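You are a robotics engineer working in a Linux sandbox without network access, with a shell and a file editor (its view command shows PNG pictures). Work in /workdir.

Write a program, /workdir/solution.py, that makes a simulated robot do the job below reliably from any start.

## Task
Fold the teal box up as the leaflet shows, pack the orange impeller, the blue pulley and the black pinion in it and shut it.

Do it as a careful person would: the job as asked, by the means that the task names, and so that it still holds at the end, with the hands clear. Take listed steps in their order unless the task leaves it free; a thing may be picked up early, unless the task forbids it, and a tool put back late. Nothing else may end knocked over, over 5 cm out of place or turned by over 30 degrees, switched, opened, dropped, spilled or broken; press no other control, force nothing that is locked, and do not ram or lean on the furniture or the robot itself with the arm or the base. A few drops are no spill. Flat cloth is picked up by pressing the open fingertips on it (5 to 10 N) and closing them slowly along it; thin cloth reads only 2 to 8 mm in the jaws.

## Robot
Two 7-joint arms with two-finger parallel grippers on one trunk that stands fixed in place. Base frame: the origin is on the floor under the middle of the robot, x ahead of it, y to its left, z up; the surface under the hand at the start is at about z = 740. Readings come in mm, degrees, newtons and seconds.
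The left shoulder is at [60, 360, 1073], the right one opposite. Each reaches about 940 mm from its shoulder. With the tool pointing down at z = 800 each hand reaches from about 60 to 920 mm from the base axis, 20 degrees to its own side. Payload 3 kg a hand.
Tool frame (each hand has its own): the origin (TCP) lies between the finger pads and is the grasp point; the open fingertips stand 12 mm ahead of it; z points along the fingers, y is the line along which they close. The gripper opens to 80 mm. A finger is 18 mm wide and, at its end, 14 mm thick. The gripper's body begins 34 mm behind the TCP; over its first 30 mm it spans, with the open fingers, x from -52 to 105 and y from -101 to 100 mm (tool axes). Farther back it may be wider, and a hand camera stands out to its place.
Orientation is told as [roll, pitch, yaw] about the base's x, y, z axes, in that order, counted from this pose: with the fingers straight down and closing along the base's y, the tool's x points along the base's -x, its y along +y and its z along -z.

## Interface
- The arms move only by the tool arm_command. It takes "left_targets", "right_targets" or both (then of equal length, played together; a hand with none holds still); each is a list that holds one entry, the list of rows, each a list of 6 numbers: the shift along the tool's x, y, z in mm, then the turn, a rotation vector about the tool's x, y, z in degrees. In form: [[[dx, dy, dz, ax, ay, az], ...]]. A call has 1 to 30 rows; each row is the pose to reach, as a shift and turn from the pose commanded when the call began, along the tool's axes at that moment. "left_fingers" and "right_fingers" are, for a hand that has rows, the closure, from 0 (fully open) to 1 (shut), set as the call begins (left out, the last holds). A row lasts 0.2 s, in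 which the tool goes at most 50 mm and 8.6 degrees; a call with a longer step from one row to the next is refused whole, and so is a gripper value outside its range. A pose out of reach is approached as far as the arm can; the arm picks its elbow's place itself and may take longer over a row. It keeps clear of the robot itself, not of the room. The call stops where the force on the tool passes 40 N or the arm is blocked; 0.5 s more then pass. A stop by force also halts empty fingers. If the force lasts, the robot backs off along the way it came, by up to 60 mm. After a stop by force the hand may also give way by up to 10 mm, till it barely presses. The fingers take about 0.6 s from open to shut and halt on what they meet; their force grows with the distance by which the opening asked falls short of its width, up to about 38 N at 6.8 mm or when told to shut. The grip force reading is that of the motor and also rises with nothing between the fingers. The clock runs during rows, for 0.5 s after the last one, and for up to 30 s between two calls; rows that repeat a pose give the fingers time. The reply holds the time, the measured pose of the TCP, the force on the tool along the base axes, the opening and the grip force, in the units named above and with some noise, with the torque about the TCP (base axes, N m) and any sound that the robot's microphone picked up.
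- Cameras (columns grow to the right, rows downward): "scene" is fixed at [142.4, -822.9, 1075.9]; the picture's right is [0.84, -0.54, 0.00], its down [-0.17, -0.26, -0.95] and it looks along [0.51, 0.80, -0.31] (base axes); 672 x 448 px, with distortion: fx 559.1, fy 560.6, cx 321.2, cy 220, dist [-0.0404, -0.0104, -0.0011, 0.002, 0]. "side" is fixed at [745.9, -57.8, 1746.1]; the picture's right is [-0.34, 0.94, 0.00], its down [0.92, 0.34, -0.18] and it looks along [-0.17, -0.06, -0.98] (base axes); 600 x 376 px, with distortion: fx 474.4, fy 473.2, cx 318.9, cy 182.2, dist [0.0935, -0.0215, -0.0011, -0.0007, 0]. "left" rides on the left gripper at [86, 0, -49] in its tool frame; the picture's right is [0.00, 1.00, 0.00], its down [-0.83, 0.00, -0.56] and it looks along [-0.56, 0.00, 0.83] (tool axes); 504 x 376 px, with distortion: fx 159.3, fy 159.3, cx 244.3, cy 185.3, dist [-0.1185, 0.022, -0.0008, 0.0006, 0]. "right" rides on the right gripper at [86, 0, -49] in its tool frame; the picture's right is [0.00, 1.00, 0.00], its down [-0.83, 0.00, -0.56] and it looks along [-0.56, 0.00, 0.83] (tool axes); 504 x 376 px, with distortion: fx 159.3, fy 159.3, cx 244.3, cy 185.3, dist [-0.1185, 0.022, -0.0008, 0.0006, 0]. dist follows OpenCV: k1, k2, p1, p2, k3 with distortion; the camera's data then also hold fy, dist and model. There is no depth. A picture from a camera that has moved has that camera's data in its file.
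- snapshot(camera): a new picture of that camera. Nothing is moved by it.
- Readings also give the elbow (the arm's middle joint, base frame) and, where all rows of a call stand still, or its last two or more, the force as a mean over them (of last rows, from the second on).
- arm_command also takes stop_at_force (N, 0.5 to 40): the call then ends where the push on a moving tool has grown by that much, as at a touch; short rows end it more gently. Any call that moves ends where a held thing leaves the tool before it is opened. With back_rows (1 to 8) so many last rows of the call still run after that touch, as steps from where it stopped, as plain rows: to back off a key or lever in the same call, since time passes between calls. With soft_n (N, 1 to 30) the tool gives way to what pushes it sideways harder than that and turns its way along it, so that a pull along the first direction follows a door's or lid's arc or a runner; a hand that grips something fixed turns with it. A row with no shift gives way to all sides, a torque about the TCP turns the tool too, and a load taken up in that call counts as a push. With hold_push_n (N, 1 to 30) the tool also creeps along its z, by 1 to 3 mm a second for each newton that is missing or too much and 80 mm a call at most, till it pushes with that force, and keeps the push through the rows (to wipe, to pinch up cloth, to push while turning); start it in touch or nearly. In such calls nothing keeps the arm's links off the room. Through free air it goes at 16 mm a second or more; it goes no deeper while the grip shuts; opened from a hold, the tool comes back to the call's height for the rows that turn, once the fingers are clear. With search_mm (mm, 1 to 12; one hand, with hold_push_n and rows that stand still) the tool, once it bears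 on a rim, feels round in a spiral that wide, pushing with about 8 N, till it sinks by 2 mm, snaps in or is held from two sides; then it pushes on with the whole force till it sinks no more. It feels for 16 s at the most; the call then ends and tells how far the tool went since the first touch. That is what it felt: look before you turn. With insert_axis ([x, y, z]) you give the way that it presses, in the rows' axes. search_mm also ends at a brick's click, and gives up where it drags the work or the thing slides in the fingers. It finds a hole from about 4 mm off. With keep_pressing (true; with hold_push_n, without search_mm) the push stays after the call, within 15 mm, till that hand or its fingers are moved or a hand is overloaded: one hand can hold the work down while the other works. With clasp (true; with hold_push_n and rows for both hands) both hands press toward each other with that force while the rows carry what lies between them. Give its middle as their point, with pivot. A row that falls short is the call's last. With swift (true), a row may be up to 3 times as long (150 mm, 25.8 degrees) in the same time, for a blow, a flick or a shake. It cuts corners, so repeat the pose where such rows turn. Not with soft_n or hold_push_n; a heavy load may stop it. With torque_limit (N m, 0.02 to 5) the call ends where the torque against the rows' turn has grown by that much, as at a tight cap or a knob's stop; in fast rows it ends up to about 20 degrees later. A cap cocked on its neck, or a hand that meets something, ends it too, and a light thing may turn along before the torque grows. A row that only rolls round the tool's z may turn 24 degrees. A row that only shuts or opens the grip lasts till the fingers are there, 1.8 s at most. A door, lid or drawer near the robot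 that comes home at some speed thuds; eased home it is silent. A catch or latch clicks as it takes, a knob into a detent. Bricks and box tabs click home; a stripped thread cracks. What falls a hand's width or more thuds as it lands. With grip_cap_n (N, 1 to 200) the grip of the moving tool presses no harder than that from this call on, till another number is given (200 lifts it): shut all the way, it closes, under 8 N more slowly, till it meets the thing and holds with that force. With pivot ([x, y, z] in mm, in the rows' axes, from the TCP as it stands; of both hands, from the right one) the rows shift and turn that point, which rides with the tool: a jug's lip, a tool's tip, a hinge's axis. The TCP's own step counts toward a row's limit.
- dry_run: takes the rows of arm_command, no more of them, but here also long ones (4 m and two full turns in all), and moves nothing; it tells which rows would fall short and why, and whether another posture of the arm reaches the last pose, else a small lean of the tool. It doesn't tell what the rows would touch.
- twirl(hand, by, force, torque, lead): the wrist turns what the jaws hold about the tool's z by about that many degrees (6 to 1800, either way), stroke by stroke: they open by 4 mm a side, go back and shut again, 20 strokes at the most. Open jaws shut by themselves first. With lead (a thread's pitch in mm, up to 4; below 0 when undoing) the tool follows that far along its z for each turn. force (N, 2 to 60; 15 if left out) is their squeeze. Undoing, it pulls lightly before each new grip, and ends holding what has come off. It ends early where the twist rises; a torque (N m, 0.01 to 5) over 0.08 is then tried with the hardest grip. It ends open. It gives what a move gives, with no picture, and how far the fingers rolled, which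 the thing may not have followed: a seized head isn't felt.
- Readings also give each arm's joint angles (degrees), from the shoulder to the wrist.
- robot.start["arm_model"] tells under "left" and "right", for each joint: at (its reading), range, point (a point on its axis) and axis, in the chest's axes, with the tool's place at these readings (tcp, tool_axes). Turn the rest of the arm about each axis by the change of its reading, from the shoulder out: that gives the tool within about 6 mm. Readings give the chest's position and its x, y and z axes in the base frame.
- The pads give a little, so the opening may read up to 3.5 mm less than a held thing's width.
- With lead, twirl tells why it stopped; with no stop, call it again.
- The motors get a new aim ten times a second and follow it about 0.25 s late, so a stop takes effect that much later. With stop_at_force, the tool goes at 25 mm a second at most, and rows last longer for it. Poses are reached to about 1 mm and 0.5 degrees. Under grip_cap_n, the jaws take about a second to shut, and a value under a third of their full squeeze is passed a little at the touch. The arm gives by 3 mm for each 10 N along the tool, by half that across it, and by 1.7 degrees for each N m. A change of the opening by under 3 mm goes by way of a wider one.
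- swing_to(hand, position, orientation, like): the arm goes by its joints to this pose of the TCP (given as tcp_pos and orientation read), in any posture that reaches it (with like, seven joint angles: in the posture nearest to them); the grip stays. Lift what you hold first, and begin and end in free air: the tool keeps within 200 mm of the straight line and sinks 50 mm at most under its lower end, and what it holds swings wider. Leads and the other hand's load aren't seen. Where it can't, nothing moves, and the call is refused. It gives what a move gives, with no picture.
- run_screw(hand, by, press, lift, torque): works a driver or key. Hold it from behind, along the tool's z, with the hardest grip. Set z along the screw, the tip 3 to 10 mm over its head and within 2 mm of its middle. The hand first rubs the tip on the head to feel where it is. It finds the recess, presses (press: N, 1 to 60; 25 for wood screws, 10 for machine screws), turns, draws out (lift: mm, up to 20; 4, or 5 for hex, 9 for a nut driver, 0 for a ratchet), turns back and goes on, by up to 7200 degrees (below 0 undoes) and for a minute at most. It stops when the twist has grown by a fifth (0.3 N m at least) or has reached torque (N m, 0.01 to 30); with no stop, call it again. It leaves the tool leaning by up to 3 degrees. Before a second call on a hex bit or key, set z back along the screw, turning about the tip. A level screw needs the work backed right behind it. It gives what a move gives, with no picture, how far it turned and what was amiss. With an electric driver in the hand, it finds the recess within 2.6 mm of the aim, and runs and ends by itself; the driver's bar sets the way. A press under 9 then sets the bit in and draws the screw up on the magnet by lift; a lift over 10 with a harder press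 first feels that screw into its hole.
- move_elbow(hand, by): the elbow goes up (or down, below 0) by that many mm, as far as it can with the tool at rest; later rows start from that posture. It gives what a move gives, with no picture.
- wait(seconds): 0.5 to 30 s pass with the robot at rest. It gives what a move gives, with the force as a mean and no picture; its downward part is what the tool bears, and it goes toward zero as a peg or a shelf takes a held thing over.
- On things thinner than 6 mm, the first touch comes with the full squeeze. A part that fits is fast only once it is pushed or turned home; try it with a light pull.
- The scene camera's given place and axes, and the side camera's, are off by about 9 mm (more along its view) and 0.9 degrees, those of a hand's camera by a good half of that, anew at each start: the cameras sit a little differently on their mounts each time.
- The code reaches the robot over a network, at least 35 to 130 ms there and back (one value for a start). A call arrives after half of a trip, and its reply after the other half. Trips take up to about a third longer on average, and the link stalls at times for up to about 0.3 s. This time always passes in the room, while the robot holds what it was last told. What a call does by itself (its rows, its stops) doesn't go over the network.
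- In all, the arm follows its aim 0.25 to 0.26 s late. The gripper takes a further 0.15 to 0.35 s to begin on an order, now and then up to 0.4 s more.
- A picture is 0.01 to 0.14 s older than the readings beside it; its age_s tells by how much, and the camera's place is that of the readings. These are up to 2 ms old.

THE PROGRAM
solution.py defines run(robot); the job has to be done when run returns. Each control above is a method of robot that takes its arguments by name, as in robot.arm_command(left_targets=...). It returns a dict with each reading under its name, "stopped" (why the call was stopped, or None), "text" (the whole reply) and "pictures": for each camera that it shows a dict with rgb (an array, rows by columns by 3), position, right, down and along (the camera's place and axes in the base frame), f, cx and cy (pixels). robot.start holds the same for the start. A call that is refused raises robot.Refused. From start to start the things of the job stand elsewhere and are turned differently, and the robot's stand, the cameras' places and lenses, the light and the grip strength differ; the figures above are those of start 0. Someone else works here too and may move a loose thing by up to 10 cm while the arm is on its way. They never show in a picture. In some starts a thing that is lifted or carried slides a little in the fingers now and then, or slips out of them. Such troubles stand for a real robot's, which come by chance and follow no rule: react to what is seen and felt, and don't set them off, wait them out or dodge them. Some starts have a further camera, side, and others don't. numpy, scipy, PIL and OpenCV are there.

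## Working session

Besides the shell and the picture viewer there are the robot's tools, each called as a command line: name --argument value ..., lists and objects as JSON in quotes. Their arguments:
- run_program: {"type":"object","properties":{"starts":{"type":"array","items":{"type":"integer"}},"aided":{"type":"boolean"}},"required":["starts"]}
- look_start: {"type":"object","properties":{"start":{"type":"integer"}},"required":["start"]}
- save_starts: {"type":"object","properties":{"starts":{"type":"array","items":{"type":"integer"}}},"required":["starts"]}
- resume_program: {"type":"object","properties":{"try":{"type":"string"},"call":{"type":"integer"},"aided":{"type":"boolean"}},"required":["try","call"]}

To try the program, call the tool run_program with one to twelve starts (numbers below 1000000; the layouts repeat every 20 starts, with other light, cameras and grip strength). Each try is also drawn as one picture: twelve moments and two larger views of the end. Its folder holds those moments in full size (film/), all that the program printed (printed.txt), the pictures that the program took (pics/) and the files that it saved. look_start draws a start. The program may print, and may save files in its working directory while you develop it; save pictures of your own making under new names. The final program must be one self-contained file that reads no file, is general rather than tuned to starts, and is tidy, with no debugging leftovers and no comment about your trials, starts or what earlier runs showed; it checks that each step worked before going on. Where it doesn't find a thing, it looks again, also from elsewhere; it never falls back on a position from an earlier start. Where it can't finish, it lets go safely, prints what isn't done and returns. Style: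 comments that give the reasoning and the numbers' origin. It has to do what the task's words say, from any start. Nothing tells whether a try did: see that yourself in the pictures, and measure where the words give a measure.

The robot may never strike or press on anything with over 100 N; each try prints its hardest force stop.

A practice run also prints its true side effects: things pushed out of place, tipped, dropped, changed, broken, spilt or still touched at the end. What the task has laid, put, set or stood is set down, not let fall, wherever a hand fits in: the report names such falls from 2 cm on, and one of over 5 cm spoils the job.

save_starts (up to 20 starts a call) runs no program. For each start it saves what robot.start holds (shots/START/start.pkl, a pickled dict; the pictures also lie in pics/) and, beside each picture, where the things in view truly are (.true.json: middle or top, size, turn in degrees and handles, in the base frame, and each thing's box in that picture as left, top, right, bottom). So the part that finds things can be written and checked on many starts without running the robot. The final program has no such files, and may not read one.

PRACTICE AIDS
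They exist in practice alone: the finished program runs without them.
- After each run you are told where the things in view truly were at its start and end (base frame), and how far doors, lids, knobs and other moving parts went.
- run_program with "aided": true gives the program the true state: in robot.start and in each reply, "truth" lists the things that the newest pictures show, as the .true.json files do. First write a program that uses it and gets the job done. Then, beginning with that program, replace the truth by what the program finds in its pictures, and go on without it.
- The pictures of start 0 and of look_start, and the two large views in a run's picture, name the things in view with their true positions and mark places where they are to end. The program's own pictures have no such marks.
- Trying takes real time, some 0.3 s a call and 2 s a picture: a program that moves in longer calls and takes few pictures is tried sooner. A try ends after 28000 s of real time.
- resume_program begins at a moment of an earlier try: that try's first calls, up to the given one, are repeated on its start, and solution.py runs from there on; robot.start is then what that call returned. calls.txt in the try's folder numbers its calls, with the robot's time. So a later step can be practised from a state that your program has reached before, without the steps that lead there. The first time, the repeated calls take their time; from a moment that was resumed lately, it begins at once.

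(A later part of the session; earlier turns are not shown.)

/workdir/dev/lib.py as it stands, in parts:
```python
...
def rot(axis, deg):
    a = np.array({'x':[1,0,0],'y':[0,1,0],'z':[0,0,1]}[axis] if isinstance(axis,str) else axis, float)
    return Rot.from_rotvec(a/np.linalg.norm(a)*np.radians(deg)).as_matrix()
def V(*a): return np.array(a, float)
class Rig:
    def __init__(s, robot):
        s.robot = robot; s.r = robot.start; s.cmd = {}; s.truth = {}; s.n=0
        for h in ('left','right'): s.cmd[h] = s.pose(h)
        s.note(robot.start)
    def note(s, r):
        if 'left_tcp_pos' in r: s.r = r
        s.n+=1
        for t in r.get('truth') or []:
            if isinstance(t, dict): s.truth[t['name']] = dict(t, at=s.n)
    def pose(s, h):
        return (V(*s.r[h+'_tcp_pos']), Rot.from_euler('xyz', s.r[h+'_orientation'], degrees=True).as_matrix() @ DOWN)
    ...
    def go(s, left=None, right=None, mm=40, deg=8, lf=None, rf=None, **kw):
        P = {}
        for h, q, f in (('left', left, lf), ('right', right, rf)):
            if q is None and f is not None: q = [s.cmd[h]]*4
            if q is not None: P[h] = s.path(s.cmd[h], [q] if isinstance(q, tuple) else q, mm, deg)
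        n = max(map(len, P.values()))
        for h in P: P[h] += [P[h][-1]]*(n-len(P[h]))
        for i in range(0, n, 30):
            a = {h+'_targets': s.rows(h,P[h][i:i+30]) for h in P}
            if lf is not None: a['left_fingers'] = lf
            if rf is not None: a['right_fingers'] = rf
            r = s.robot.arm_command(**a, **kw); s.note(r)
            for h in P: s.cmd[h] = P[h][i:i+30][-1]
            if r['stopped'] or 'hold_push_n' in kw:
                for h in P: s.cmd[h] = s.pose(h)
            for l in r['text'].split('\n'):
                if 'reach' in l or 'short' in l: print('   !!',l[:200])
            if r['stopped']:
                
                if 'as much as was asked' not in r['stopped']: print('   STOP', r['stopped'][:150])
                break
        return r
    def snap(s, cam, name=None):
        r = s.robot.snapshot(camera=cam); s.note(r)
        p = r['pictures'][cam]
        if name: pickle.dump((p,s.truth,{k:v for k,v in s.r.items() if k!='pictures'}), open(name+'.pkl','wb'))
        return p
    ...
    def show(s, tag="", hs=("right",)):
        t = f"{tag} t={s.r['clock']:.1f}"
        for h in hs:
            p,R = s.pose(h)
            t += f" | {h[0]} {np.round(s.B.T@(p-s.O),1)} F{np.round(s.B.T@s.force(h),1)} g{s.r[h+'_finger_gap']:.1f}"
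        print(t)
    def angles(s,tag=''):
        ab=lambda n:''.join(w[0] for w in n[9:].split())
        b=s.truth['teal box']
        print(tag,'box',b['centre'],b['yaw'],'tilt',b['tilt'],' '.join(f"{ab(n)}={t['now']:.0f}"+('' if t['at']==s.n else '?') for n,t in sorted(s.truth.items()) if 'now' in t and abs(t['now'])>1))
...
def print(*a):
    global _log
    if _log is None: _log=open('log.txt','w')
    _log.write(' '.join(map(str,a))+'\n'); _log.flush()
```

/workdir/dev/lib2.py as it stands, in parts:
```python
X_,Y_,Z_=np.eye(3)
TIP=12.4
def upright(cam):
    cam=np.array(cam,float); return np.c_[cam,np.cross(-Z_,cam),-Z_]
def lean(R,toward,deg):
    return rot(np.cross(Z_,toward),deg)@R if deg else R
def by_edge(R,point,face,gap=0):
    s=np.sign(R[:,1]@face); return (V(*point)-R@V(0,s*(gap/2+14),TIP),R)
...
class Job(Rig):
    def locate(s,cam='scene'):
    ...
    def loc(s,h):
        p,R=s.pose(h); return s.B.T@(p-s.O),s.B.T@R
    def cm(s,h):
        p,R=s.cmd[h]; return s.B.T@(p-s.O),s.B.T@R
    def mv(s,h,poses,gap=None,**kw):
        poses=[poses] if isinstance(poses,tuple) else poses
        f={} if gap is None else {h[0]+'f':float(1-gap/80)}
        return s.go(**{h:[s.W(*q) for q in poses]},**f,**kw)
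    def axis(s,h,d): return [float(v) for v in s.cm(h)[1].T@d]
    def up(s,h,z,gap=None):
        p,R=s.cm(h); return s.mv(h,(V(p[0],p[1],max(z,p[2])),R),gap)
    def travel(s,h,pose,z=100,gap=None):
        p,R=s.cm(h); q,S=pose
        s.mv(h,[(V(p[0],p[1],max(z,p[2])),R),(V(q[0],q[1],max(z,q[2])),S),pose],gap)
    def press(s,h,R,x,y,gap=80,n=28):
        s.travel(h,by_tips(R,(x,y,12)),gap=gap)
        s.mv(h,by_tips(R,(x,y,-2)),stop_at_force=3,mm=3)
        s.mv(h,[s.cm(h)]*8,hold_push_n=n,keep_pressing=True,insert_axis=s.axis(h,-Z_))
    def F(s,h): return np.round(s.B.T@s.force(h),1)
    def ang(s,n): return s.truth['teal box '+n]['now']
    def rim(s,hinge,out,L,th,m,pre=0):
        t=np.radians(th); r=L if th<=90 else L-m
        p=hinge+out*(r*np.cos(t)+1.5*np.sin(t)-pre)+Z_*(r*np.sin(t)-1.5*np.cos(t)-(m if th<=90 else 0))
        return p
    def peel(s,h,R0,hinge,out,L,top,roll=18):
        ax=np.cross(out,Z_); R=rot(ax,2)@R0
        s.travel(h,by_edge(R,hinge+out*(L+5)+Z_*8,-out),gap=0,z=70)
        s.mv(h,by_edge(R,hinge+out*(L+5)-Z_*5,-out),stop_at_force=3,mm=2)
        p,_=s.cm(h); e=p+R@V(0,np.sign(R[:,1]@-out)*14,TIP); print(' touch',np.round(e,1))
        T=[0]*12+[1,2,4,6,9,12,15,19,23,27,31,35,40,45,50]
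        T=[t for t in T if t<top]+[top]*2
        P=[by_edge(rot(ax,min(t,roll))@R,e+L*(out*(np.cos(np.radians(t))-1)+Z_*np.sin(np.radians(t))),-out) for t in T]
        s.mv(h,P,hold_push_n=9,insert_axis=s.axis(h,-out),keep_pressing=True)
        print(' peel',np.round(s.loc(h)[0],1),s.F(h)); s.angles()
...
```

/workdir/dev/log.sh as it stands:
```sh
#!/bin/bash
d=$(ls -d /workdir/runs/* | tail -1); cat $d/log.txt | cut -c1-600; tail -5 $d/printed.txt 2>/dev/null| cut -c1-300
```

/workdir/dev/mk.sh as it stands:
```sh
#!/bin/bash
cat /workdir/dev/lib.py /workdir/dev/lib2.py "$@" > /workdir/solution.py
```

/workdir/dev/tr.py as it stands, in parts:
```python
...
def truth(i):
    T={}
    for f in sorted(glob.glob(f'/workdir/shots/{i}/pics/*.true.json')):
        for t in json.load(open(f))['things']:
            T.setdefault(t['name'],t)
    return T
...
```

```bash
cd /workdir
python - <<'E'
import re
s=open('/workdir/dev/lib2.py').read()
a=s.index("    def peel"); 
s=s[:a]+'''    def settle(s,h,pose):
        s.mv(h,[pose]*2); e=pose[0]-s.loc(h)[0]
        s.mv(h,[(pose[0]+e,pose[1])]*2); return e
    def peel(s,h,R0,hinge,out,L,top,roll=18):
        ax=np.cross(out,Z_); R=rot(ax,2)@R0
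        s.travel(h,by_edge(R,hinge+out*(L+5)+Z_*4,-out),gap=0,z=70)
        want=by_edge(R,hinge+out*(L+5)-Z_*1.0,-out); err=s.settle(h,want)
        p,_=s.cm(h); e=p+R@V(0,np.sign(R[:,1]@-out)*14,TIP); print(' at',np.round(s.loc(h)[0]-want[0],1),'err',np.round(err,1),s.F(h))
        T=[0]*12+[1,2,4,6,9,12,15,19,23,27,31,35,40,45,50]
        T=[t for t in T if t<top]+[top]*2
        P=[by_edge(rot(ax,min(t,roll))@R,e+L*(out*(np.cos(np.radians(t))-1)+Z_*np.sin(np.radians(t))),-out) for t in T]
        s.mv(h,P,hold_push_n=9,insert_axis=s.axis(h,-out),keep_pressing=True)
        print(' peel',np.round(s.loc(h)[0]-P[-1][0],1),s.F(h)); s.angles()
        s.mv(h,[(P[-1][0]+out*3,P[-1][1]),by_edge(R,hinge+out*(L+10)+Z_*15,-out)]); s.angles()
    def fold(s,h,R0,hinge,out,L,t0,t1,m=8,back=True):
        R=rot(np.cross(out,Z_),2)@R0
        m=min(m,s.rim(hinge,out,L,t0,0)[2]-1.5) if t0>0 else m
        pre=lambda t:np.interp(t,[30,70],[3.5,0])
        A=lambda t,p:by_edge(R,s.rim(hinge,out,L,t,m,p),-out)
        s.mv(h,[A(t0,-8),A(t0,-1)])
        s.mv(h,[A(t0,pre(t0))]*2+[A(t,pre(t)) for t in np.arange(t0,t1,8)]+[A(t1,pre(t1))]*4,mm=8)
        print(' fold',np.round(s.loc(h)[0]-A(t1,0)[0],1),s.F(h)); s.angles()
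        if back: s.mv(h,[A(t,0) for t in np.arange(t1,75,-10)]+[A(75,-10)])
'''
open('/workdir/dev/lib2.py','w').write(s)
E
cat > dev/e4.py <<'E'
def side(g,sx,over):
    RR=upright(Y_); out=sx*X_; hinge=V(sx*81.5,65,1.5); name='right side' if sx>0 else 'left side'
    g.press('left',lean(upright(X_),-X_,7),15,-70); g.locate()
    g.peel('right',RR,hinge,out,51.5,50); g.locate()
    g.fold('right',RR,hinge,out,51.5,g.ang(name),over); g.locate()
    g.up('right',100); g.up('left',100); g.mv('left',(V(0,-250,150),upright(-Y_))); g.locate()
def run(robot):
    g=Job(robot); g.locate()
    RR=upright(Y_)
    g.mv('right',(V(0,200,200),RR))
    side(g,1,160)
    g.travel('right',(V(81.5,50,38),RR),gap=50); g.mv('right',[g.cm('right')]*6,gap=0); g.show('pinch'); 
    p,R=g.cmd['right']; B=rot('z',180); O=V(428,-150,741)
    g.go(right=[(p+Z_,R),(O+B@g.B.T@(p-g.O),B@g.B.T@R)],mm=15,deg=2); g.show('moved')
    g.mv('right',[g.cm('right')]*5,gap=50); g.up('right',100); g.locate()
    side(g,-1,172)
E
dev/mk.sh dev/e4.py
```

```text
(no output)
```

run_program --starts '[2]' --aided true

```text
start 2: the program ran to its end; ended at 77 s after 44 calls; force stops 9, the hardest at 55 N; side effects: none; picture: runs/021_start2/film.png
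truly, at the start (base frame, mm): teal box middle [580.0, -120.0, 742.0], turned 170.0 degrees; orange impeller middle [476.0, 163.0, 752.0], turned 87.0 degrees; teal box inside top [580.0, -122.0, 743.0], turned 170.0 degrees; blue pulley middle [633.0, 243.0, 753.0], turned -96.0 degrees; black pinion middle [599.0, 138.0, 753.0], turned -170.0 degrees; teal box back wall middle [561.0, -231.0, 742.0], turned to -0.1 degrees (shut 90.0, open 0.0); teal box left back ear middle [667.0, -249.0, 742.0], turned to -0.0 degrees (shut 90.0, open 0.0); teal box left side middle [686.0, -138.0, 742.0], turned to -0.0 degrees (shut 90.0, open 0.0); box leaflet middle [835.0, -209.0, 873.0], turned -92.0 degrees; teal box right back ear middle [456.0, -212.0, 742.0], turned to -0.0 degrees (shut 90.0, open 0.0); teal box lid middle [543.0, -336.0, 741.0], turned to 0.1 degrees (shut 90.0, open 0.0); teal box left lid wing middle [638.0, -356.0, 741.0], turned to 0.0 degrees (shut 90.0, open 0.0); teal box right side middle [474.0, -102.0, 742.0], turned to -0.0 degrees (shut 90.0, open 0.0); teal box right lid wing middle [447.0, -323.0, 741.0], turned to 0.0 degrees (shut 90.0, open 0.0); teal box front wall middle [599.0, -10.0, 742.0], turned to 0.0 degrees (shut 90.0, open 0.0); teal box left front ear middle [705.0, -28.0, 742.0], turned to 0.0 degrees (shut 90.0, open 0.0)
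truly, at the end (base frame, mm): teal box middle [626.0, -107.0, 742.0], turned 176.0 degrees; orange impeller middle [476.0, 163.0, 752.0], turned 87.0 degrees; teal box inside top [626.0, -109.0, 743.0], turned 176.0 degrees; blue pulley middle [633.0, 243.0, 753.0], turned -96.0 degrees; black pinion middle [599.0, 138.0, 753.0], turned -170.0 degrees; teal box left back ear middle [725.0, -226.0, 742.0], turned to 0.2 degrees (shut 90.0, open 0.0); teal box left side middle [733.0, -115.0, 742.0], turned to 0.1 degrees (shut 90.0, open 0.0); box leaflet middle [870.0, -213.0, 873.0], turned -95.0 degrees; teal box back wall middle [618.0, -219.0, 742.0], turned to -0.0 degrees (shut 90.0, open 0.0); teal box inner wall middle [638.0, 62.0, 742.0], turned to -0.0 degrees (shut 90.0, open 0.0); teal box left lid wing middle [707.0, -336.0, 742.0], turned to 0.1 degrees (shut 90.0, open 0.0); teal box wall top middle [636.0, 34.0, 742.0], turned to 0.3 degrees (shut 90.0, open 0.0); teal box left front ear middle [740.0, -2.0, 742.0], turned to 0.5 degrees (shut 90.0, open 0.0); teal box lid middle [611.0, -326.0, 741.0], turned to 0.0 degrees (shut 90.0, open 0.0); teal box front wall middle [634.0, 5.0, 742.0], turned to 0.0 degrees (shut 90.0, open 0.0); teal box right front ear middle [527.0, 12.0, 742.0], turned to 0.1 degrees (shut 90.0, open 0.0)
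truly, parts that move: teal box back wall turns from 90 (shut) to 0 (open) degrees: -0.1 at the start, -0.1 to 0 on the way, -0 at the end; teal box left back ear turns from 90 (shut) to 0 (open) degrees: -0 at the start, -0 to 0.2 on the way, 0.2 at the end; teal box left side turns from 90 (shut) to 0 (open) degrees: -0 at the start, -0 to 0.3 on the way, 0.1 at the end; teal box right back ear turns from 90 (shut) to 0 (open) degrees: -0 at the start, -0 to -0 on the way, 0 at the end; teal box lid turns from 90 (shut) to 0 (open) degrees: 0.1 at the start, -0 to 0.1 on the way, 0 at the end; teal box left lid wing turns from 90 (shut) to 0 (open) degrees: 0 at the start, 0 to 0.1 on the way, 0.1 at the end; teal box right side turns from 90 (shut) to 0 (open) degrees: -0 at the start, -0 to 1.8 on the way, 1.6 at the end; teal box right lid wing turns from 90 (shut) to 0 (open) degrees: 0 at the start, 0 to 0 on the way, 0 at the end
```

```bash
cd /workdir; dev/log.sh
```

```text
[2 yaw 170.2] box [580.0, -120.0, 742.0] 170.0 tilt 0 
[7 yaw 170.1] box [581.0, -121.0, 741.0] 170.0 tilt 0 
 at [0.3 0.2 0.8] err [ 0.4  0.9 -0.3] [-0.6 -0.3  0.6]
   STOP stopped in row 28 (left hand): the force on the tool passed its limit at 40 N (the readings are from after the stop); the commanded pose is now the me
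 peel [-28.4  -0.4  -4.6] [ 0.3 -0.4 -0.5]
 box [586.0, -122.0, 742.0] 171.0 tilt 0 
 box [586.0, -122.0, 741.0] 171.0 tilt 0 
[13 yaw 171.0] box [586.0, -122.0, 741.0] 171.0 tilt 0 
   STOP stopped in row 2 (right hand): the force on the tool passed its limit at 40 N (the readings are from after the stop); the commanded pose is now the me
   STOP stopped in row 4 (right hand): the force on the tool passed its limit at 55 N (the readings are from after the stop); the commanded pose is now the me
 fold [ 94.1  -0.9 -17.7] [-1.3  0.5  0.1]
 box [587.0, -122.0, 742.0] 171.0 tilt 0 
[17 yaw 176.6] box [613.0, -117.0, 742.0] 177.0 tilt 0 rs=2
[21 yaw 176.6] box [613.0, -117.0, 742.0] 177.0 tilt 0 rs=2
pinch t=38.5 | r [86.3 50.4 36.1] F[ 0.6 -2.3 -0.3] g0.1
moved t=42.0 | r [265.6  97.9  39.1] F[ 0.4  0.3 -0.7] g0.1
[27 yaw 176.6] box [613.0, -117.0, 742.0] 177.0 tilt 0 rs=2
[31 yaw 176.6] box [614.0, -118.0, 741.0] 177.0 tilt 0 rs=2
   STOP stopped in row 9 (right hand): the force on the tool passed its limit at 40 N (the readings are from after the stop) (hand on the other arm); the comm
   STOP stopped in row 2 (right hand): the force on the tool passed its limit at 40 N (the readings are from after the stop) (hand on the other arm); the comm
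   STOP stopped in row 2 (right hand): the force on the tool passed its limit at 40 N (the readings are from after the stop) (hand on the other arm); the comm
 at [148.    6.2  62.6] err [-156.7   -8.7  -64.8] [0.7 0.3 0.5]
 peel [77.6 -5.9 -8.3] [-0.1 -0.   0.8]
 box [622.0, -114.0, 741.0] 177.0 tilt 0 rs=2
   STOP stopped in row 6 (right hand): the force on the tool passed its limit at 40 N (the readings are from after the stop) (hand on the other arm); the comm
 box [623.0, -113.0, 741.0] 176.0 tilt 0 rs=2
[37 yaw 176.4] box [623.0, -113.0, 741.0] 176.0 tilt 0 rs=2
   STOP stopped in row 2 (right hand): the force on the tool passed its limit at 40 N (the readings are from after the stop); the commanded pose is now the me
   STOP stopped in row 6 (right hand): the force on the tool passed its limit at 40 N (the readings are from after the stop) (hand on the other arm); the comm
 fold [-18.5   2.9  57.6] [1.4 0.1 0.2]
 box [625.0, -109.0, 741.0] 176.0 tilt 0 rs=2
[41 yaw 176.1] box [626.0, -107.0, 741.0] 176.0 tilt 0 rs=2
[45 yaw 176.0] box [626.0, -107.0, 742.0] 176.0 tilt 0 rs=2?
```

```bash
cd /workdir; python - <<'E'
s=open('/workdir/dev/lib.py').read()
s=s.replace("""                
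                if 'as much as was asked' not in r['stopped']: print('   STOP', r['stopped'][:150])""","""                if 'as much as was asked' not in r['stopped']:
                    print('   STOP', r['stopped'][:130],'call',s.n-1)
                    if s.strict: s.snap('scene'); raise Abort""")
s=s.replace("class Rig:\n","class Abort(Exception): pass\nclass Rig:\n    strict=True\n")
open('/workdir/dev/lib.py','w').write(s)
E
cat > dev/tail.py <<'E'
_run=run
def run(robot):
    try: _run(robot)
    except Abort: print('ABORT')
E
cat > dev/mk.sh <<'E'
#!/bin/bash
cat /workdir/dev/lib.py /workdir/dev/lib2.py "$@" /workdir/dev/tail.py > /workdir/solution.py
E
cat > dev/e5.py <<'E'
def run(robot):
    g=Job(robot); g.locate(); g.strict=False
    RR=upright(Y_); out=X_; L=51.5; h='right'; ax=np.cross(out,Z_)
    g.mv('right',(V(0,200,200),RR))
    for face,tilt,push in [('back',2,9),('back',2,5),('back',2,14),('back',6,9),('back',.7,9),('pad',3,9),('pad',3,5),('pad',3,14),('back',2,9)]:
        g.locate()
        g.press('left',lean(upright(X_),-X_,7),15,-50)
        gap=0 if face=='back' else 40
        R=rot(ax,tilt if face=='back' else -tilt-2)@RR
        s=np.sign(R[:,1]@-out); off=R@V(0,s*14,TIP) if face=='back' else R@V(0,-s*20,TIP)
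        P=lambda x,z:(V(x,85-10,z)-off,R)
        g.travel(h,P(137,6),gap=gap,z=20); g.mv(h,P(137,-3),stop_at_force=2,mm=2)
        def at():
            q=g.loc(h)[0]+off; F=g.F(h); a=g.ang('right side'); b=g.B.T@(V(*g.truth['teal box right side']['pivot'])-g.O)
            return f"t{g.r['clock']%100:.1f} x{q[0]-b[0]-L*np.cos(np.radians(a)):.1f} z{q[2]:.1f} m{1.5+L*np.sin(np.radians(a))-1.5-q[2]:.1f} F{F[0]:.0f},{F[2]:.0f} a{a:.0f}"
        o=[at()]; k=dict(hold_push_n=push,insert_axis=g.axis(h,-out),keep_pressing=True)
        g.mv(h,[g.cm(h)]*8,**k); o.append(at()); p,_=g.cm(h)
        g.mv(h,[(p+V(-.5,0,7),R),(p+V(-2,0,14),R)],**k); o.append(at())
        for w in (1,2): g.note(robot.wait(seconds=w)); o.append(at())
        print(face,tilt,push,' | '.join(o))
        g.mv(h,P(145,15)); g.up('left',30)
E
dev/mk.sh dev/e5.py
```

```text
(no output)
```

run_program --starts '[2]' --aided true

```text
start 2: the program ran to its end; ended at 162 s after 110 calls; force stops 8, the hardest at 40 N; side effects: flat box is still touched; flat box front is still touched; picture: runs/022_start2/film.png
truly, at the start (base frame, mm): teal box middle [580.0, -120.0, 742.0], turned 170.0 degrees; orange impeller middle [476.0, 163.0, 752.0], turned 87.0 degrees; teal box inside top [580.0, -122.0, 743.0], turned 170.0 degrees; blue pulley middle [633.0, 243.0, 753.0], turned -96.0 degrees; black pinion middle [599.0, 138.0, 753.0], turned -170.0 degrees; teal box back wall middle [561.0, -231.0, 742.0], turned to -0.1 degrees (shut 90.0, open 0.0); teal box left back ear middle [667.0, -249.0, 742.0], turned to -0.0 degrees (shut 90.0, open 0.0); teal box left side middle [686.0, -138.0, 742.0], turned to -0.0 degrees (shut 90.0, open 0.0); box leaflet middle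 [835.0, -209.0, 873.0], turned -92.0 degrees; teal box right back ear middle [456.0, -212.0, 742.0], turned to -0.0 degrees (shut 90.0, open 0.0); teal box lid middle [543.0, -336.0, 741.0], turned to 0.1 degrees (shut 90.0, open 0.0); teal box left lid wing middle [638.0, -356.0, 741.0], turned to 0.0 degrees (shut 90.0, open 0.0); teal box right side middle [474.0, -102.0, 742.0], turned to -0.0 degrees (shut 90.0, open 0.0); teal box right lid wing middle [447.0, -323.0, 741.0], turned to 0.0 degrees (shut 90.0, open 0.0); teal box front wall middle [599.0, -10.0, 742.0], turned to 0.0 degrees (shut 90.0, open 0.0); teal box left front ear middle [705.0, -28.0, 742.0], turned to 0.0 degrees (shut 90.0, open 0.0)
truly, at the end (base frame, mm): teal box middle [597.0, -128.0, 741.0], turned 174.0 degrees; orange impeller middle [476.0, 163.0, 752.0], turned 87.0 degrees; teal box inside top [597.0, -129.0, 743.0], turned 174.0 degrees; blue pulley middle [633.0, 243.0, 753.0], turned -96.0 degrees; black pinion middle [599.0, 138.0, 753.0], turned -170.0 degrees; teal box right back ear middle [479.0, -227.0, 742.0], turned to 0.1 degrees (shut 90.0, open 0.0); teal box front wall middle [609.0, -16.0, 741.0], turned to -0.0 degrees (shut 90.0, open 0.0); teal box right side middle [491.0, -116.0, 742.0], turned to 0.0 degrees (shut 90.0, open 0.0); teal box wall top middle [612.0, 13.0, 742.0], turned to 0.1 degrees (shut 90.0, open 0.0); teal box right front ear middle [503.0, -4.0, 742.0], turned to 0.1 degrees (shut 90.0, open 0.0); teal box inner wall middle [616.0, 41.0, 742.0], turned to -0.0 degrees (shut 90.0, open 0.0); teal box left side middle [704.0, -139.0, 742.0], turned to 0.1 degrees (shut 90.0, open 0.0); teal box left front ear middle [716.0, -27.0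, 742.0], turned to 0.1 degrees (shut 90.0, open 0.0); teal box back wall middle [586.0, -239.0, 741.0], turned to 0.0 degrees (shut 90.0, open 0.0); teal box right lid wing middle [478.0, -339.0, 742.0], turned to 0.0 degrees (shut 90.0, open 0.0); teal box left back ear middle [692.0, -250.0, 742.0], turned to 0.1 degrees (shut 90.0, open 0.0)
truly, parts that move: teal box back wall turns from 90 (shut) to 0 (open) degrees: -0.1 at the start, -0.1 to 0.1 on the way, 0 at the end; teal box left back ear turns from 90 (shut) to 0 (open) degrees: -0 at the start, -0 to 0.1 on the way, 0.1 at the end; teal box left side turns from 90 (shut) to 0 (open) degrees: -0 at the start, -0 to 0.1 on the way, 0.1 at the end; teal box right back ear turns from 90 (shut) to 0 (open) degrees: -0 at the start, -0 to 0.1 on the way, 0.1 at the end; teal box lid turns from 90 (shut) to 0 (open) degrees: 0.1 at the start, -0.1 to 0.1 on the way, -0 at the end; teal box left lid wing turns from 90 (shut) to 0 (open) degrees: 0 at the start, 0 to 0 on the way, 0 at the end; teal box right side turns from 90 (shut) to 0 (open) degrees: -0 at the start, -0 to 12.8 on the way, 0 at the end; teal box right lid wing turns from 90 (shut) to 0 (open) degrees: 0 at the start, 0 to 0 on the way, 0 at the end
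```

```bash
cd /workdir; dev/log.sh
```

```text
[2 yaw 170.2] box [580.0, -120.0, 742.0] 170.0 tilt 0 
[4 yaw 170.3] box [580.0, -120.0, 742.0] 170.0 tilt 0 
back 2 9 t14.7 x5.6 z-0.2 m0.2 F-0,1 a0 | t17.0 x-2.1 z0.0 m-0.0 F7,5 a-0 | t18.0 x-2.1 z11.4 m-0.0 F7,-2 a13 | t19.6 x-3.1 z11.4 m-0.0 F9,-2 a13 | t22.1 x-3.2 z11.5 m-0.1 F9,-2 a13
[16 yaw 171.1] box [583.0, -122.0, 741.0] 171.0 tilt 0 
   STOP stopped in row 5 (left hand): the force on the tool passed its limit at 40 N (the readings are from after the stop); the commanded call 16
back 2 5 t32.0 x1.4 z-0.1 m0.2 F-1,1 a0 | t34.2 x-1.7 z-0.2 m0.2 F5,3 a0 | t35.3 x-4.4 z13.1 m-12.8 F-0,-0 a0 | t36.9 x-13.0 z13.3 m-13.0 F-1,0 a0 | t39.5 x-19.8 z13.7 m-13.4 F1,1 a0
[28 yaw 171.4] box [585.0, -123.0, 741.0] 171.0 tilt 0 
   STOP stopped in row 5 (left hand): the force on the tool passed its limit at 40 N (the readings are from after the stop); the commanded call 28
back 2 14 t49.0 x-8.8 z2.8 m-2.8 F0,0 a0 | t51.2 x-30.5 z2.7 m-2.7 F-1,2 a0 | t52.3 x-44.0 z16.3 m-16.3 F1,-1 a0 | t53.9 x-55.5 z17.2 m-17.1 F6,-1 a0 | t56.4 x-55.6 z17.2 m-17.1 F8,1 a0
[40 yaw 172.3] box [587.0, -124.0, 741.0] 172.0 tilt 0 
   STOP stopped in row 5 (left hand): the force on the tool passed its limit at 40 N (the readings are from after the stop); the commanded call 40
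back 6 9 t66.2 x-10.2 z2.7 m-2.7 F-0,1 a0 | t68.4 x-26.2 z2.7 m-2.7 F2,2 a0 | t69.4 x-34.2 z16.3 m-16.3 F-0,-0 a0 | t71.0 x-43.5 z16.6 m-16.6 F7,3 a0 | t73.6 x-46.5 z16.5 m-16.5 F7,0 a0
[52 yaw 172.8] box [589.0, -125.0, 741.0] 173.0 tilt 0 
   STOP stopped in row 5 (left hand): the force on the tool passed its limit at 40 N (the readings are from after the stop); the commanded call 52
back 0.7 9 t83.3 x-8.5 z2.7 m-2.7 F1,1 a0 | t85.5 x-27.5 z2.8 m-2.8 F-0,0 a0 | t86.5 x-37.0 z16.6 m-16.6 F-0,0 a0 | t88.1 x-50.3 z16.5 m-16.5 F1,-1 a0 | t90.7 x-50.7 z16.5 m-16.5 F4,-0 a0
[64 yaw 172.6] box [590.0, -126.0, 741.0] 173.0 tilt 0 
   STOP stopped in row 5 (left hand): the force on the tool passed its limit at 40 N (the readings are from after the stop); the commanded call 64
pad 3 9 t0.6 x-9.1 z3.5 m-3.5 F1,0 a0 | t2.8 x-19.7 z3.9 m-3.9 F1,2 a0 | t3.8 x-25.7 z17.2 m-17.2 F-1,-0 a0 | t5.4 x-34.8 z17.9 m-17.9 F4,2 a0 | t8.0 x-39.3 z18.0 m-18.0 F2,1 a0
[76 yaw 173.0] box [592.0, -126.0, 741.0] 173.0 tilt 0 
   STOP stopped in row 5 (left hand): the force on the tool passed its limit at 40 N (the readings are from after the stop); the commanded call 76
pad 3 5 t18.1 x-10.0 z3.7 m-3.7 F1,1 a0 | t20.3 x-15.5 z4.0 m-4.0 F3,3 a0 | t21.3 x-18.7 z17.3 m-17.3 F-0,-1 a0 | t22.9 x-24.7 z18.1 m-18.1 F3,-0 a0 | t25.5 x-30.6 z17.7 m-17.7 F3,-0 a0
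[88 yaw 173.2] box [593.0, -126.0, 741.0] 173.0 tilt 0 
   STOP stopped in row 5 (left hand): the force on the tool passed its limit at 40 N (the readings are from after the stop); the commanded call 88
pad 3 14 t35.1 x-7.2 z3.3 m-3.3 F0,1 a0 | t37.3 x-26.4 z4.1 m-4.1 F6,4 a0 | t38.3 x-32.3 z16.7 m-16.7 F2,-1 a0 | t39.9 x-47.7 z17.3 m-17.3 F2,1 a0 | t42.5 x-47.7 z17.3 m-17.3 F2,1 a0
[100 yaw 173.7] box [596.0, -127.0, 741.0] 174.0 tilt 0 
   STOP stopped in row 5 (left hand): the force on the tool passed its limit at 40 N (the readings are from after the stop); the commanded call 100
back 2 9 t52.7 x-9.2 z2.9 m-2.9 F-0,0 a0 | t54.9 x-23.3 z2.9 m-2.9 F1,2 a0 | t55.9 x-31.6 z16.9 m-16.9 F0,-0 a0 | t57.5 x-45.2 z16.9 m-16.9 F1,-0 a0 | t60.1 x-45.8 z16.9 m-16.9 F3,-0 a0
```

```bash
cd /workdir
cat >> dev/lib2.py <<'E'
    def off(s,h,d,gap=None):
        s.cmd[h]=s.pose(h); p,R=s.cm(h); s.mv(h,[(p+V(*d),R)]*3,gap); s.cmd[h]=s.pose(h)
E
cat > dev/e5.py <<'E'
def run(robot):
    g=Job(robot); g.locate()
    RR=upright(Y_); out=X_; L=51.5; h='right'; ax=np.cross(out,Z_)
    g.mv('right',(V(0,200,200),RR)); first=True
    for face,tilt,push,z0 in [('back',2,7,0),('back',2,14,0),('back',6,9,0),('back',.7,9,0),('back',2,9,.6),('back',2,9,1.3),('back',2,14,1.3),('pad',3,9,0),('pad',3,5,0),('pad',3,14,0),('back',2,9,0)]:
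        g.locate()
        g.press('left',lean(upright(X_),-X_,7),15,-70)
        if first: print(g.r['text'][-600:]); first=False
        gap=0 if face=='back' else 40
        R=rot(ax,tilt if face=='back' else -tilt-2)@RR
        s=np.sign(R[:,1]@-out); off=R@V(0,s*14,TIP) if face=='back' else R@V(0,-s*20,TIP)
        P=lambda x,z:(V(x,65,z)-off,R)
        g.travel(h,P(138,6),gap=gap,z=20); g.mv(h,P(138,-3),stop_at_force=2,mm=2)
        if z0: g.off(h,(0,0,z0))
        def at():
            q=g.loc(h)[0]+off; F=g.F(h); a=g.ang('right side'); b=g.B.T@(V(*g.truth['teal box right side']['pivot'])-g.O)
            return f"x{q[0]-b[0]-L*np.cos(np.radians(a)):.1f} z{q[2]:.1f} m{1.5+L*np.sin(np.radians(a))-1.5-q[2]:.1f} F{F[0]:.0f},{F[2]:.0f} a{a:.0f}"
        o=[at()]; k=dict(hold_push_n=push,insert_axis=g.axis(h,-out),keep_pressing=True)
        g.mv(h,[g.cm(h)]*8,**k); o.append(at()); p,_=g.cm(h)
        g.mv(h,[(p+V(-.5,0,7),R),(p+V(-2,0,14),R)],**k); o.append(at())
        print(face,tilt,push,z0,' | '.join(o))
        g.off(h,(20,0,5)); g.off('left',(0,0,40))
E
dev/mk.sh dev/e5.py
```

```text
(no output)
```

run_program --starts '[2]' --aided true

```text
start 2: the program ran to its end; ended at 75 s after 51 calls; force stops 1, the hardest at 40 N; side effects: flat box is still touched; flat box front is still touched; picture: runs/023_start2/film.png
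truly, at the start (base frame, mm): teal box middle [580.0, -120.0, 742.0], turned 170.0 degrees; orange impeller middle [476.0, 163.0, 752.0], turned 87.0 degrees; teal box inside top [580.0, -122.0, 743.0], turned 170.0 degrees; blue pulley middle [633.0, 243.0, 753.0], turned -96.0 degrees; black pinion middle [599.0, 138.0, 753.0], turned -170.0 degrees; teal box back wall middle [561.0, -231.0, 742.0], turned to -0.1 degrees (shut 90.0, open 0.0); teal box left back ear middle [667.0, -249.0, 742.0], turned to -0.0 degrees (shut 90.0, open 0.0); teal box left side middle [686.0, -138.0, 742.0], turned to -0.0 degrees (shut 90.0, open 0.0); box leaflet middle [835.0, -209.0, 873.0], turned -92.0 degrees; teal box right back ear middle [456.0, -212.0, 742.0], turned to -0.0 degrees (shut 90.0, open 0.0); teal box lid middle [543.0, -336.0, 741.0], turned to 0.1 degrees (shut 90.0, open 0.0); teal box left lid wing middle [638.0, -356.0, 741.0], turned to 0.0 degrees (shut 90.0, open 0.0); teal box right side middle [474.0, -102.0, 742.0], turned to -0.0 degrees (shut 90.0, open 0.0); teal box right lid wing middle [447.0, -323.0, 741.0], turned to 0.0 degrees (shut 90.0, open 0.0); teal box front wall middle [599.0, -10.0, 742.0], turned to 0.0 degrees (shut 90.0, open 0.0); teal box left front ear middle [705.0, -28.0, 742.0], turned to 0.0 degrees (shut 90.0, open 0.0)
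truly, at the end (base frame, mm): teal box middle [600.0, -127.0, 741.0], turned 173.0 degrees; orange impeller middle [476.0, 163.0, 752.0], turned 87.0 degrees; teal box inside top [600.0, -129.0, 743.0], turned 173.0 degrees; blue pulley middle [633.0, 243.0, 753.0], turned -96.0 degrees; black pinion middle [599.0, 138.0, 753.0], turned -170.0 degrees; teal box front wall middle [613.0, -16.0, 741.0], turned to -0.0 degrees (shut 90.0, open 0.0); teal box right back ear middle [481.0, -226.0, 742.0], turned to 0.1 degrees (shut 90.0, open 0.0); teal box wall top middle [616.0, 13.0, 742.0], turned to 0.3 degrees (shut 90.0, open 0.0); teal box right side middle [493.0, -115.0, 741.0], turned to 0.0 degrees (shut 90.0, open 0.0); teal box inner wall middle [620.0, 41.0, 742.0], turned to -0.0 degrees (shut 90.0, open 0.0); teal box right front ear middle [507.0, -3.0, 742.0], turned to 0.1 degrees (shut 90.0, open 0.0); teal box left front ear middle [719.0, -28.0, 742.0], turned to 0.0 degrees (shut 90.0, open 0.0); teal box left side middle [706.0, -140.0, 742.0], turned to 0.0 degrees (shut 90.0, open 0.0); teal box back wall middle [587.0, -239.0, 741.0], turned to 0.0 degrees (shut 90.0, open 0.0); teal box right lid wing middle [478.0, -337.0, 742.0], turned to 0.0 degrees (shut 90.0, open 0.0); teal box lid middle [574.0, -345.0, 742.0], turned to -0.0 degrees (shut 90.0, open 0.0)
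truly, parts that move: teal box back wall turns from 90 (shut) to 0 (open) degrees: -0.1 at the start, -0.1 to 0.1 on the way, 0 at the end; teal box left back ear turns from 90 (shut) to 0 (open) degrees: -0 at the start, -0 to -0 on the way, 0 at the end; teal box left side turns from 90 (shut) to 0 (open) degrees: -0 at the start, -0 to -0 on the way, 0 at the end; teal box right back ear turns from 90 (shut) to 0 (open) degrees: -0 at the start, -0 to 0.1 on the way, 0.1 at the end; teal box lid turns from 90 (shut) to 0 (open) degrees: 0.1 at the start, -0 to 0.1 on the way, -0 at the end; teal box left lid wing turns from 90 (shut) to 0 (open) degrees: 0 at the start, 0 to 0 on the way, 0 at the end; teal box right side turns from 90 (shut) to 0 (open) degrees: -0 at the start, -0 to 13.3 on the way, 0 at the end; teal box right lid wing turns from 90 (shut) to 0 (open) degrees: 0 at the start, 0 to 0 on the way, 0 at the end
```

```bash
cd /workdir; dev/log.sh | grep -v '^\['
```

```text
t_joint angles: [29.2, 49.3, 9.7, 92.7, -6.4, 44.4, 31.0]
left_elbow: [308.9, 205.0, 1219.6]
right_tcp_pos: [545.8, -317.9, 940.1]
right_orientation: [0.0, 0.2, 80.3]
right_wrist_force: [0.0, -0.2, 0.8]
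right_mean force: [-0.17, -0.04, 0.07]
right_ft_torque: [-0.01, 0.0, 0.0]
right_finger_gap: 80.0
right_grasp_force: 0.1
right_joint angles: [2.1, 1.3, 2.9, 138.5, -0.3, 40.3, -75.1]
right_elbow: [149.9, -353.1, 1388.5]
left joints allow a turn about the tool's z of: [260.0, -110.0]
chest position: [-0.8, -0.0, 1073.0]
chest axes: [[1.0, 0.0, 0.0007], [0.0, 1.0, -0.0002], [-0.0007, 0.0002, 1.0]]
back 2 7 0 x7.7 z0.0 m-0.0 F0,1 a0 | x-1.6 z0.0 m-0.0 F5,3 a-0 | x-5.1 z13.4 m-13.4 F1,-0 a0
back 2 14 0 x6.4 z0.0 m-0.0 F1,0 a0 | x-2.2 z0.2 m-0.2 F12,5 a-0 | x-3.6 z11.8 m0.0 F8,-2 a13
back 6 9 0 x7.5 z0.0 m-0.0 F0,2 a0 | x-2.3 z-0.1 m0.1 F7,2 a-0 | x-2.3 z11.2 m0.3 F6,-3 a13
back 0.7 9 0 x7.6 z0.1 m-0.1 F0,1 a0 | x-2.4 z0.0 m-0.0 F8,5 a-0 | x-2.4 z11.6 m-0.3 F5,-3 a13
   STOP stopped in row 6 (left hand): the force on the tool passed its limit at 40 N (the readings are from after the stop); the commanded call 50
ABORT
```

```bash
cd /workdir; sed -n 46,52p runs/023_start2/calls.txt; sed -i "s/for face,tilt,push,z0 in .*/for face,tilt,push,z0 in [('pad',3,9,0),('pad',3,5,0),('pad',1,4,0),('pad',8,6,0),('pad',3,7,1),('back',2,14,.7),('back',2,14,1.4)]:/; s/15,-70)$/15,-70,n=22)/; /if first/d" dev/e5.py; sed -i "s/g.locate()$/g.locate()/" dev/e5.py; python - <<'E'
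s=open('/workdir/dev/e5.py').read()
s=s.replace("    g.mv('right',(V(0,200,200),RR)); first=True","    g.mv('right',(V(0,200,200),RR)); g.strict=False")
open('/workdir/dev/e5.py','w').write(s)
E
dev/mk.sh dev/e5.py
```

```text
46 69.4 s arm_command
47 70.6 s arm_command
48 72.2 s arm_command
49 73.4 s arm_command
50 75.0 s arm_command
51 75.1 s snapshot
```

run_program --starts '[2]' --aided true

```text
start 2: the program ran to its end; ended at 108 s after 75 calls; force stops 0; side effects: none; picture: runs/024_start2/film.png
truly, at the start (base frame, mm): teal box middle [580.0, -120.0, 742.0], turned 170.0 degrees; orange impeller middle [476.0, 163.0, 752.0], turned 87.0 degrees; teal box inside top [580.0, -122.0, 743.0], turned 170.0 degrees; blue pulley middle [633.0, 243.0, 753.0], turned -96.0 degrees; black pinion middle [599.0, 138.0, 753.0], turned -170.0 degrees; teal box back wall middle [561.0, -231.0, 742.0], turned to -0.1 degrees (shut 90.0, open 0.0); teal box left back ear middle [667.0, -249.0, 742.0], turned to -0.0 degrees (shut 90.0, open 0.0); teal box left side middle [686.0, -138.0, 742.0], turned to -0.0 degrees (shut 90.0, open 0.0); box leaflet middle [835.0, -209.0, 873.0], turned -92.0 degrees; teal box right back ear middle [456.0, -212.0, 742.0], turned to -0.0 degrees (shut 90.0, open 0.0); teal box lid middle [543.0, -336.0, 741.0], turned to 0.1 degrees (shut 90.0, open 0.0); teal box left lid wing middle [638.0, -356.0, 741.0], turned to 0.0 degrees (shut 90.0, open 0.0); teal box right side middle [474.0, -102.0, 742.0], turned to -0.0 degrees (shut 90.0, open 0.0); teal box right lid wing middle [447.0, -323.0, 741.0], turned to 0.0 degrees (shut 90.0, open 0.0); teal box front wall middle [599.0, -10.0, 742.0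], turned to 0.0 degrees (shut 90.0, open 0.0); teal box left front ear middle [705.0, -28.0, 742.0], turned to 0.0 degrees (shut 90.0, open 0.0)
truly, at the end (base frame, mm): teal box middle [605.0, -126.0, 741.0], turned 175.0 degrees; orange impeller middle [476.0, 163.0, 752.0], turned 87.0 degrees; teal box inside top [605.0, -128.0, 743.0], turned 175.0 degrees; blue pulley middle [633.0, 243.0, 753.0], turned -96.0 degrees; black pinion middle [599.0, 138.0, 753.0], turned -170.0 degrees; teal box front wall middle [614.0, -14.0, 742.0], turned to 0.0 degrees (shut 90.0, open 0.0); teal box right back ear middle [489.0, -229.0, 742.0], turned to 0.1 degrees (shut 90.0, open 0.0); teal box wall top middle [617.0, 14.0, 742.0], turned to 0.3 degrees (shut 90.0, open 0.0); teal box right side middle [498.0, -117.0, 742.0], turned to 0.0 degrees (shut 90.0, open 0.0); teal box right front ear middle [508.0, -5.0, 742.0], turned to 0.0 degrees (shut 90.0, open 0.0); teal box inner wall middle [619.0, 43.0, 742.0], turned to -0.0 degrees (shut 90.0, open 0.0); teal box left front ear middle [721.0, -23.0, 742.0], turned to 0.0 degrees (shut 90.0, open 0.0); teal box left side middle [712.0, -135.0, 742.0], turned to 0.0 degrees (shut 90.0, open 0.0); teal box back wall middle [595.0, -238.0, 742.0], turned to 0.0 degrees (shut 90.0, open 0.0); teal box right lid wing middle [490.0, -340.0, 742.0], turned to 0.0 degrees (shut 90.0, open 0.0); teal box lid middle [586.0, -345.0, 742.0], turned to -0.0 degrees (shut 90.0, open 0.0)
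truly, parts that move: teal box back wall turns from 90 (shut) to 0 (open) degrees: -0.1 at the start, -0.1 to 0 on the way, 0 at the end; teal box left back ear turns from 90 (shut) to 0 (open) degrees: -0 at the start, -0 to -0 on the way, 0 at the end; teal box left side turns from 90 (shut) to 0 (open) degrees: -0 at the start, -0 to -0 on the way, 0 at the end; teal box right back ear turns from 90 (shut) to 0 (open) degrees: -0 at the start, -0 to 0.1 on the way, 0.1 at the end; teal box lid turns from 90 (shut) to 0 (open) degrees: 0.1 at the start, -0 to 0.1 on the way, -0 at the end; teal box left lid wing turns from 90 (shut) to 0 (open) degrees: 0 at the start, 0 to 0 on the way, 0 at the end; teal box right side turns from 90 (shut) to 0 (open) degrees: -0 at the start, -0 to 13.2 on the way, 0 at the end; teal box right lid wing turns from 90 (shut) to 0 (open) degrees: 0 at the start, 0 to 0 on the way, 0 at the end
```

```bash
cd /workdir; dev/log.sh
```

```text
[2 yaw 170.2] box [580.0, -120.0, 742.0] 170.0 tilt 0 
[4 yaw 170.3] box [580.0, -120.0, 742.0] 170.0 tilt 0 
pad 3 9 0 x7.2 z1.2 m-1.2 F0,0 a0 | x-2.3 z0.9 m-0.9 F8,3 a0 | x-6.4 z15.5 m-14.4 F-1,-0 a1
[14 yaw 171.1] box [583.0, -121.0, 742.0] 171.0 tilt 0 rs=1
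pad 3 5 0 x6.5 z1.0 m0.1 F0,0 a1 | x-1.2 z1.0 m-0.5 F2,-0 a1 | x-3.7 z14.8 m-13.7 F1,1 a1
[24 yaw 171.3] box [585.0, -122.0, 742.0] 171.0 tilt 0 rs=1
pad 1 4 0 x6.0 z1.0 m-1.0 F0,0 a0 | x-1.5 z0.8 m-0.8 F3,1 a0 | x-3.8 z13.8 m-12.6 F-1,-0 a1
[34 yaw 171.4] box [586.0, -122.0, 742.0] 172.0 tilt 0 rs=1
pad 8 6 0 x6.9 z2.4 m-1.2 F-0,0 a1 | x-2.1 z2.2 m-1.3 F3,0 a1 | x-5.5 z16.3 m-15.4 F1,1 a1
[44 yaw 172.0] box [589.0, -124.0, 742.0] 172.0 tilt 0 
pad 3 7 1 x5.6 z1.6 m-0.7 F0,0 a1 | x-1.2 z1.5 m-0.9 F5,-0 a1 | x-5.5 z15.7 m-14.6 F-0,-1 a1
[55 yaw 172.5] box [592.0, -125.0, 741.0] 172.0 tilt 0 rs=1
back 2 14 0.7 x6.8 z0.1 m1.0 F0,-0 a1 | x-3.4 z0.1 m0.2 F12,5 a0 | x-4.3 z11.0 m0.7 F8,-3 a13
[66 yaw 173.9] box [598.0, -126.0, 742.0] 174.0 tilt 0 
back 2 14 1.4 x6.9 z1.0 m-1.0 F-0,1 a0 | x-3.6 z1.3 m-1.3 F11,4 a-0 | x-4.2 z12.4 m-0.9 F9,-2 a13
```

```bash
cd /workdir
python - <<'E'
s=open('/workdir/dev/lib2.py').read()
a=s.index("    def settle"); b=s.index("    def fold")
s=s[:a]+'''    def peel(s,h,R0,hinge,out,L,top=52,push=14,z=70):
        ax=np.cross(out,Z_); R=rot(ax,2)@R0
        s.travel(h,by_edge(R,hinge+out*(L+6)+Z_*4,-out),gap=0,z=z)
        s.mv(h,by_edge(R,hinge+out*(L+6)-Z_*2.5,-out),stop_at_force=2,mm=2)
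        k=dict(hold_push_n=push,insert_axis=s.axis(h,-out),keep_pressing=True)
        s.mv(h,[s.cm(h)]*9,**k); p,_=s.cm(h); print(' bite',np.round(p-by_edge(R,hinge+out*L-Z_*1.5,-out)[0],1),s.F(h))
        P=[(p+L*(out*(np.cos(t)-1)+Z_*np.sin(t)),R) for t in np.radians(np.r_[np.linspace(0,top,9)[1:]])]
        s.mv(h,P,**k)
        print(' peel',np.round(s.loc(h)[0]-P[-1][0],1),s.F(h)); s.angles()
        s.off(h,out*30); s.angles()
'''+s[b:]
s=s.replace("gap=80,n=28","gap=80,n=22").replace("s.mv(h,[A(t0,-8),A(t0,-1)])","s.mv(h,[A(t0,-12),A(t0,-1)])")
open('/workdir/dev/lib2.py','w').write(s)
E
cat > dev/e4.py <<'E'
def side(g,sx,over):
    RR=upright(Y_); out=sx*X_; name='right side' if sx>0 else 'left side'
    g.press('left',lean(upright(X_),-X_,7),-25*sx,-70); g.locate()
    g.peel('right',RR,V(sx*81.5,0,1.5),out,51.5)
    if g.ang(name)<15: raise Abort
    g.fold('right',RR,V(sx*81.5,68,1.5),out,51.5,22,over,m=11); g.locate()
    g.up('right',100); g.mv('right',(V(0,200,150),RR)); g.off('left',(0,0,70)); g.mv('left',(V(0,-250,150),upright(-Y_))); g.locate()
def run(robot):
    g=Job(robot); g.locate()
    RR=upright(Y_)
    g.mv('right',(V(0,200,200),RR))
    side(g,1,160)
    g.travel('right',(V(81.5,50,38),RR),gap=50); g.mv('right',[g.cm('right')]*6,gap=0); g.show('pinch'); 
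    p,R=g.cmd['right']; B=rot('z',180); O=V(428,-150,741)
    g.go(right=[(p+Z_,R),(O+B@g.B.T@(p-g.O),B@g.B.T@R)],mm=15,deg=2); g.show('moved')
    g.mv('right',[g.cm('right')]*5,gap=50); g.up('right',100); g.locate(); g.mv('right',(V(0,200,150),RR))
    side(g,-1,172)
E
dev/mk.sh dev/e4.py
```

```text
(no output)
```

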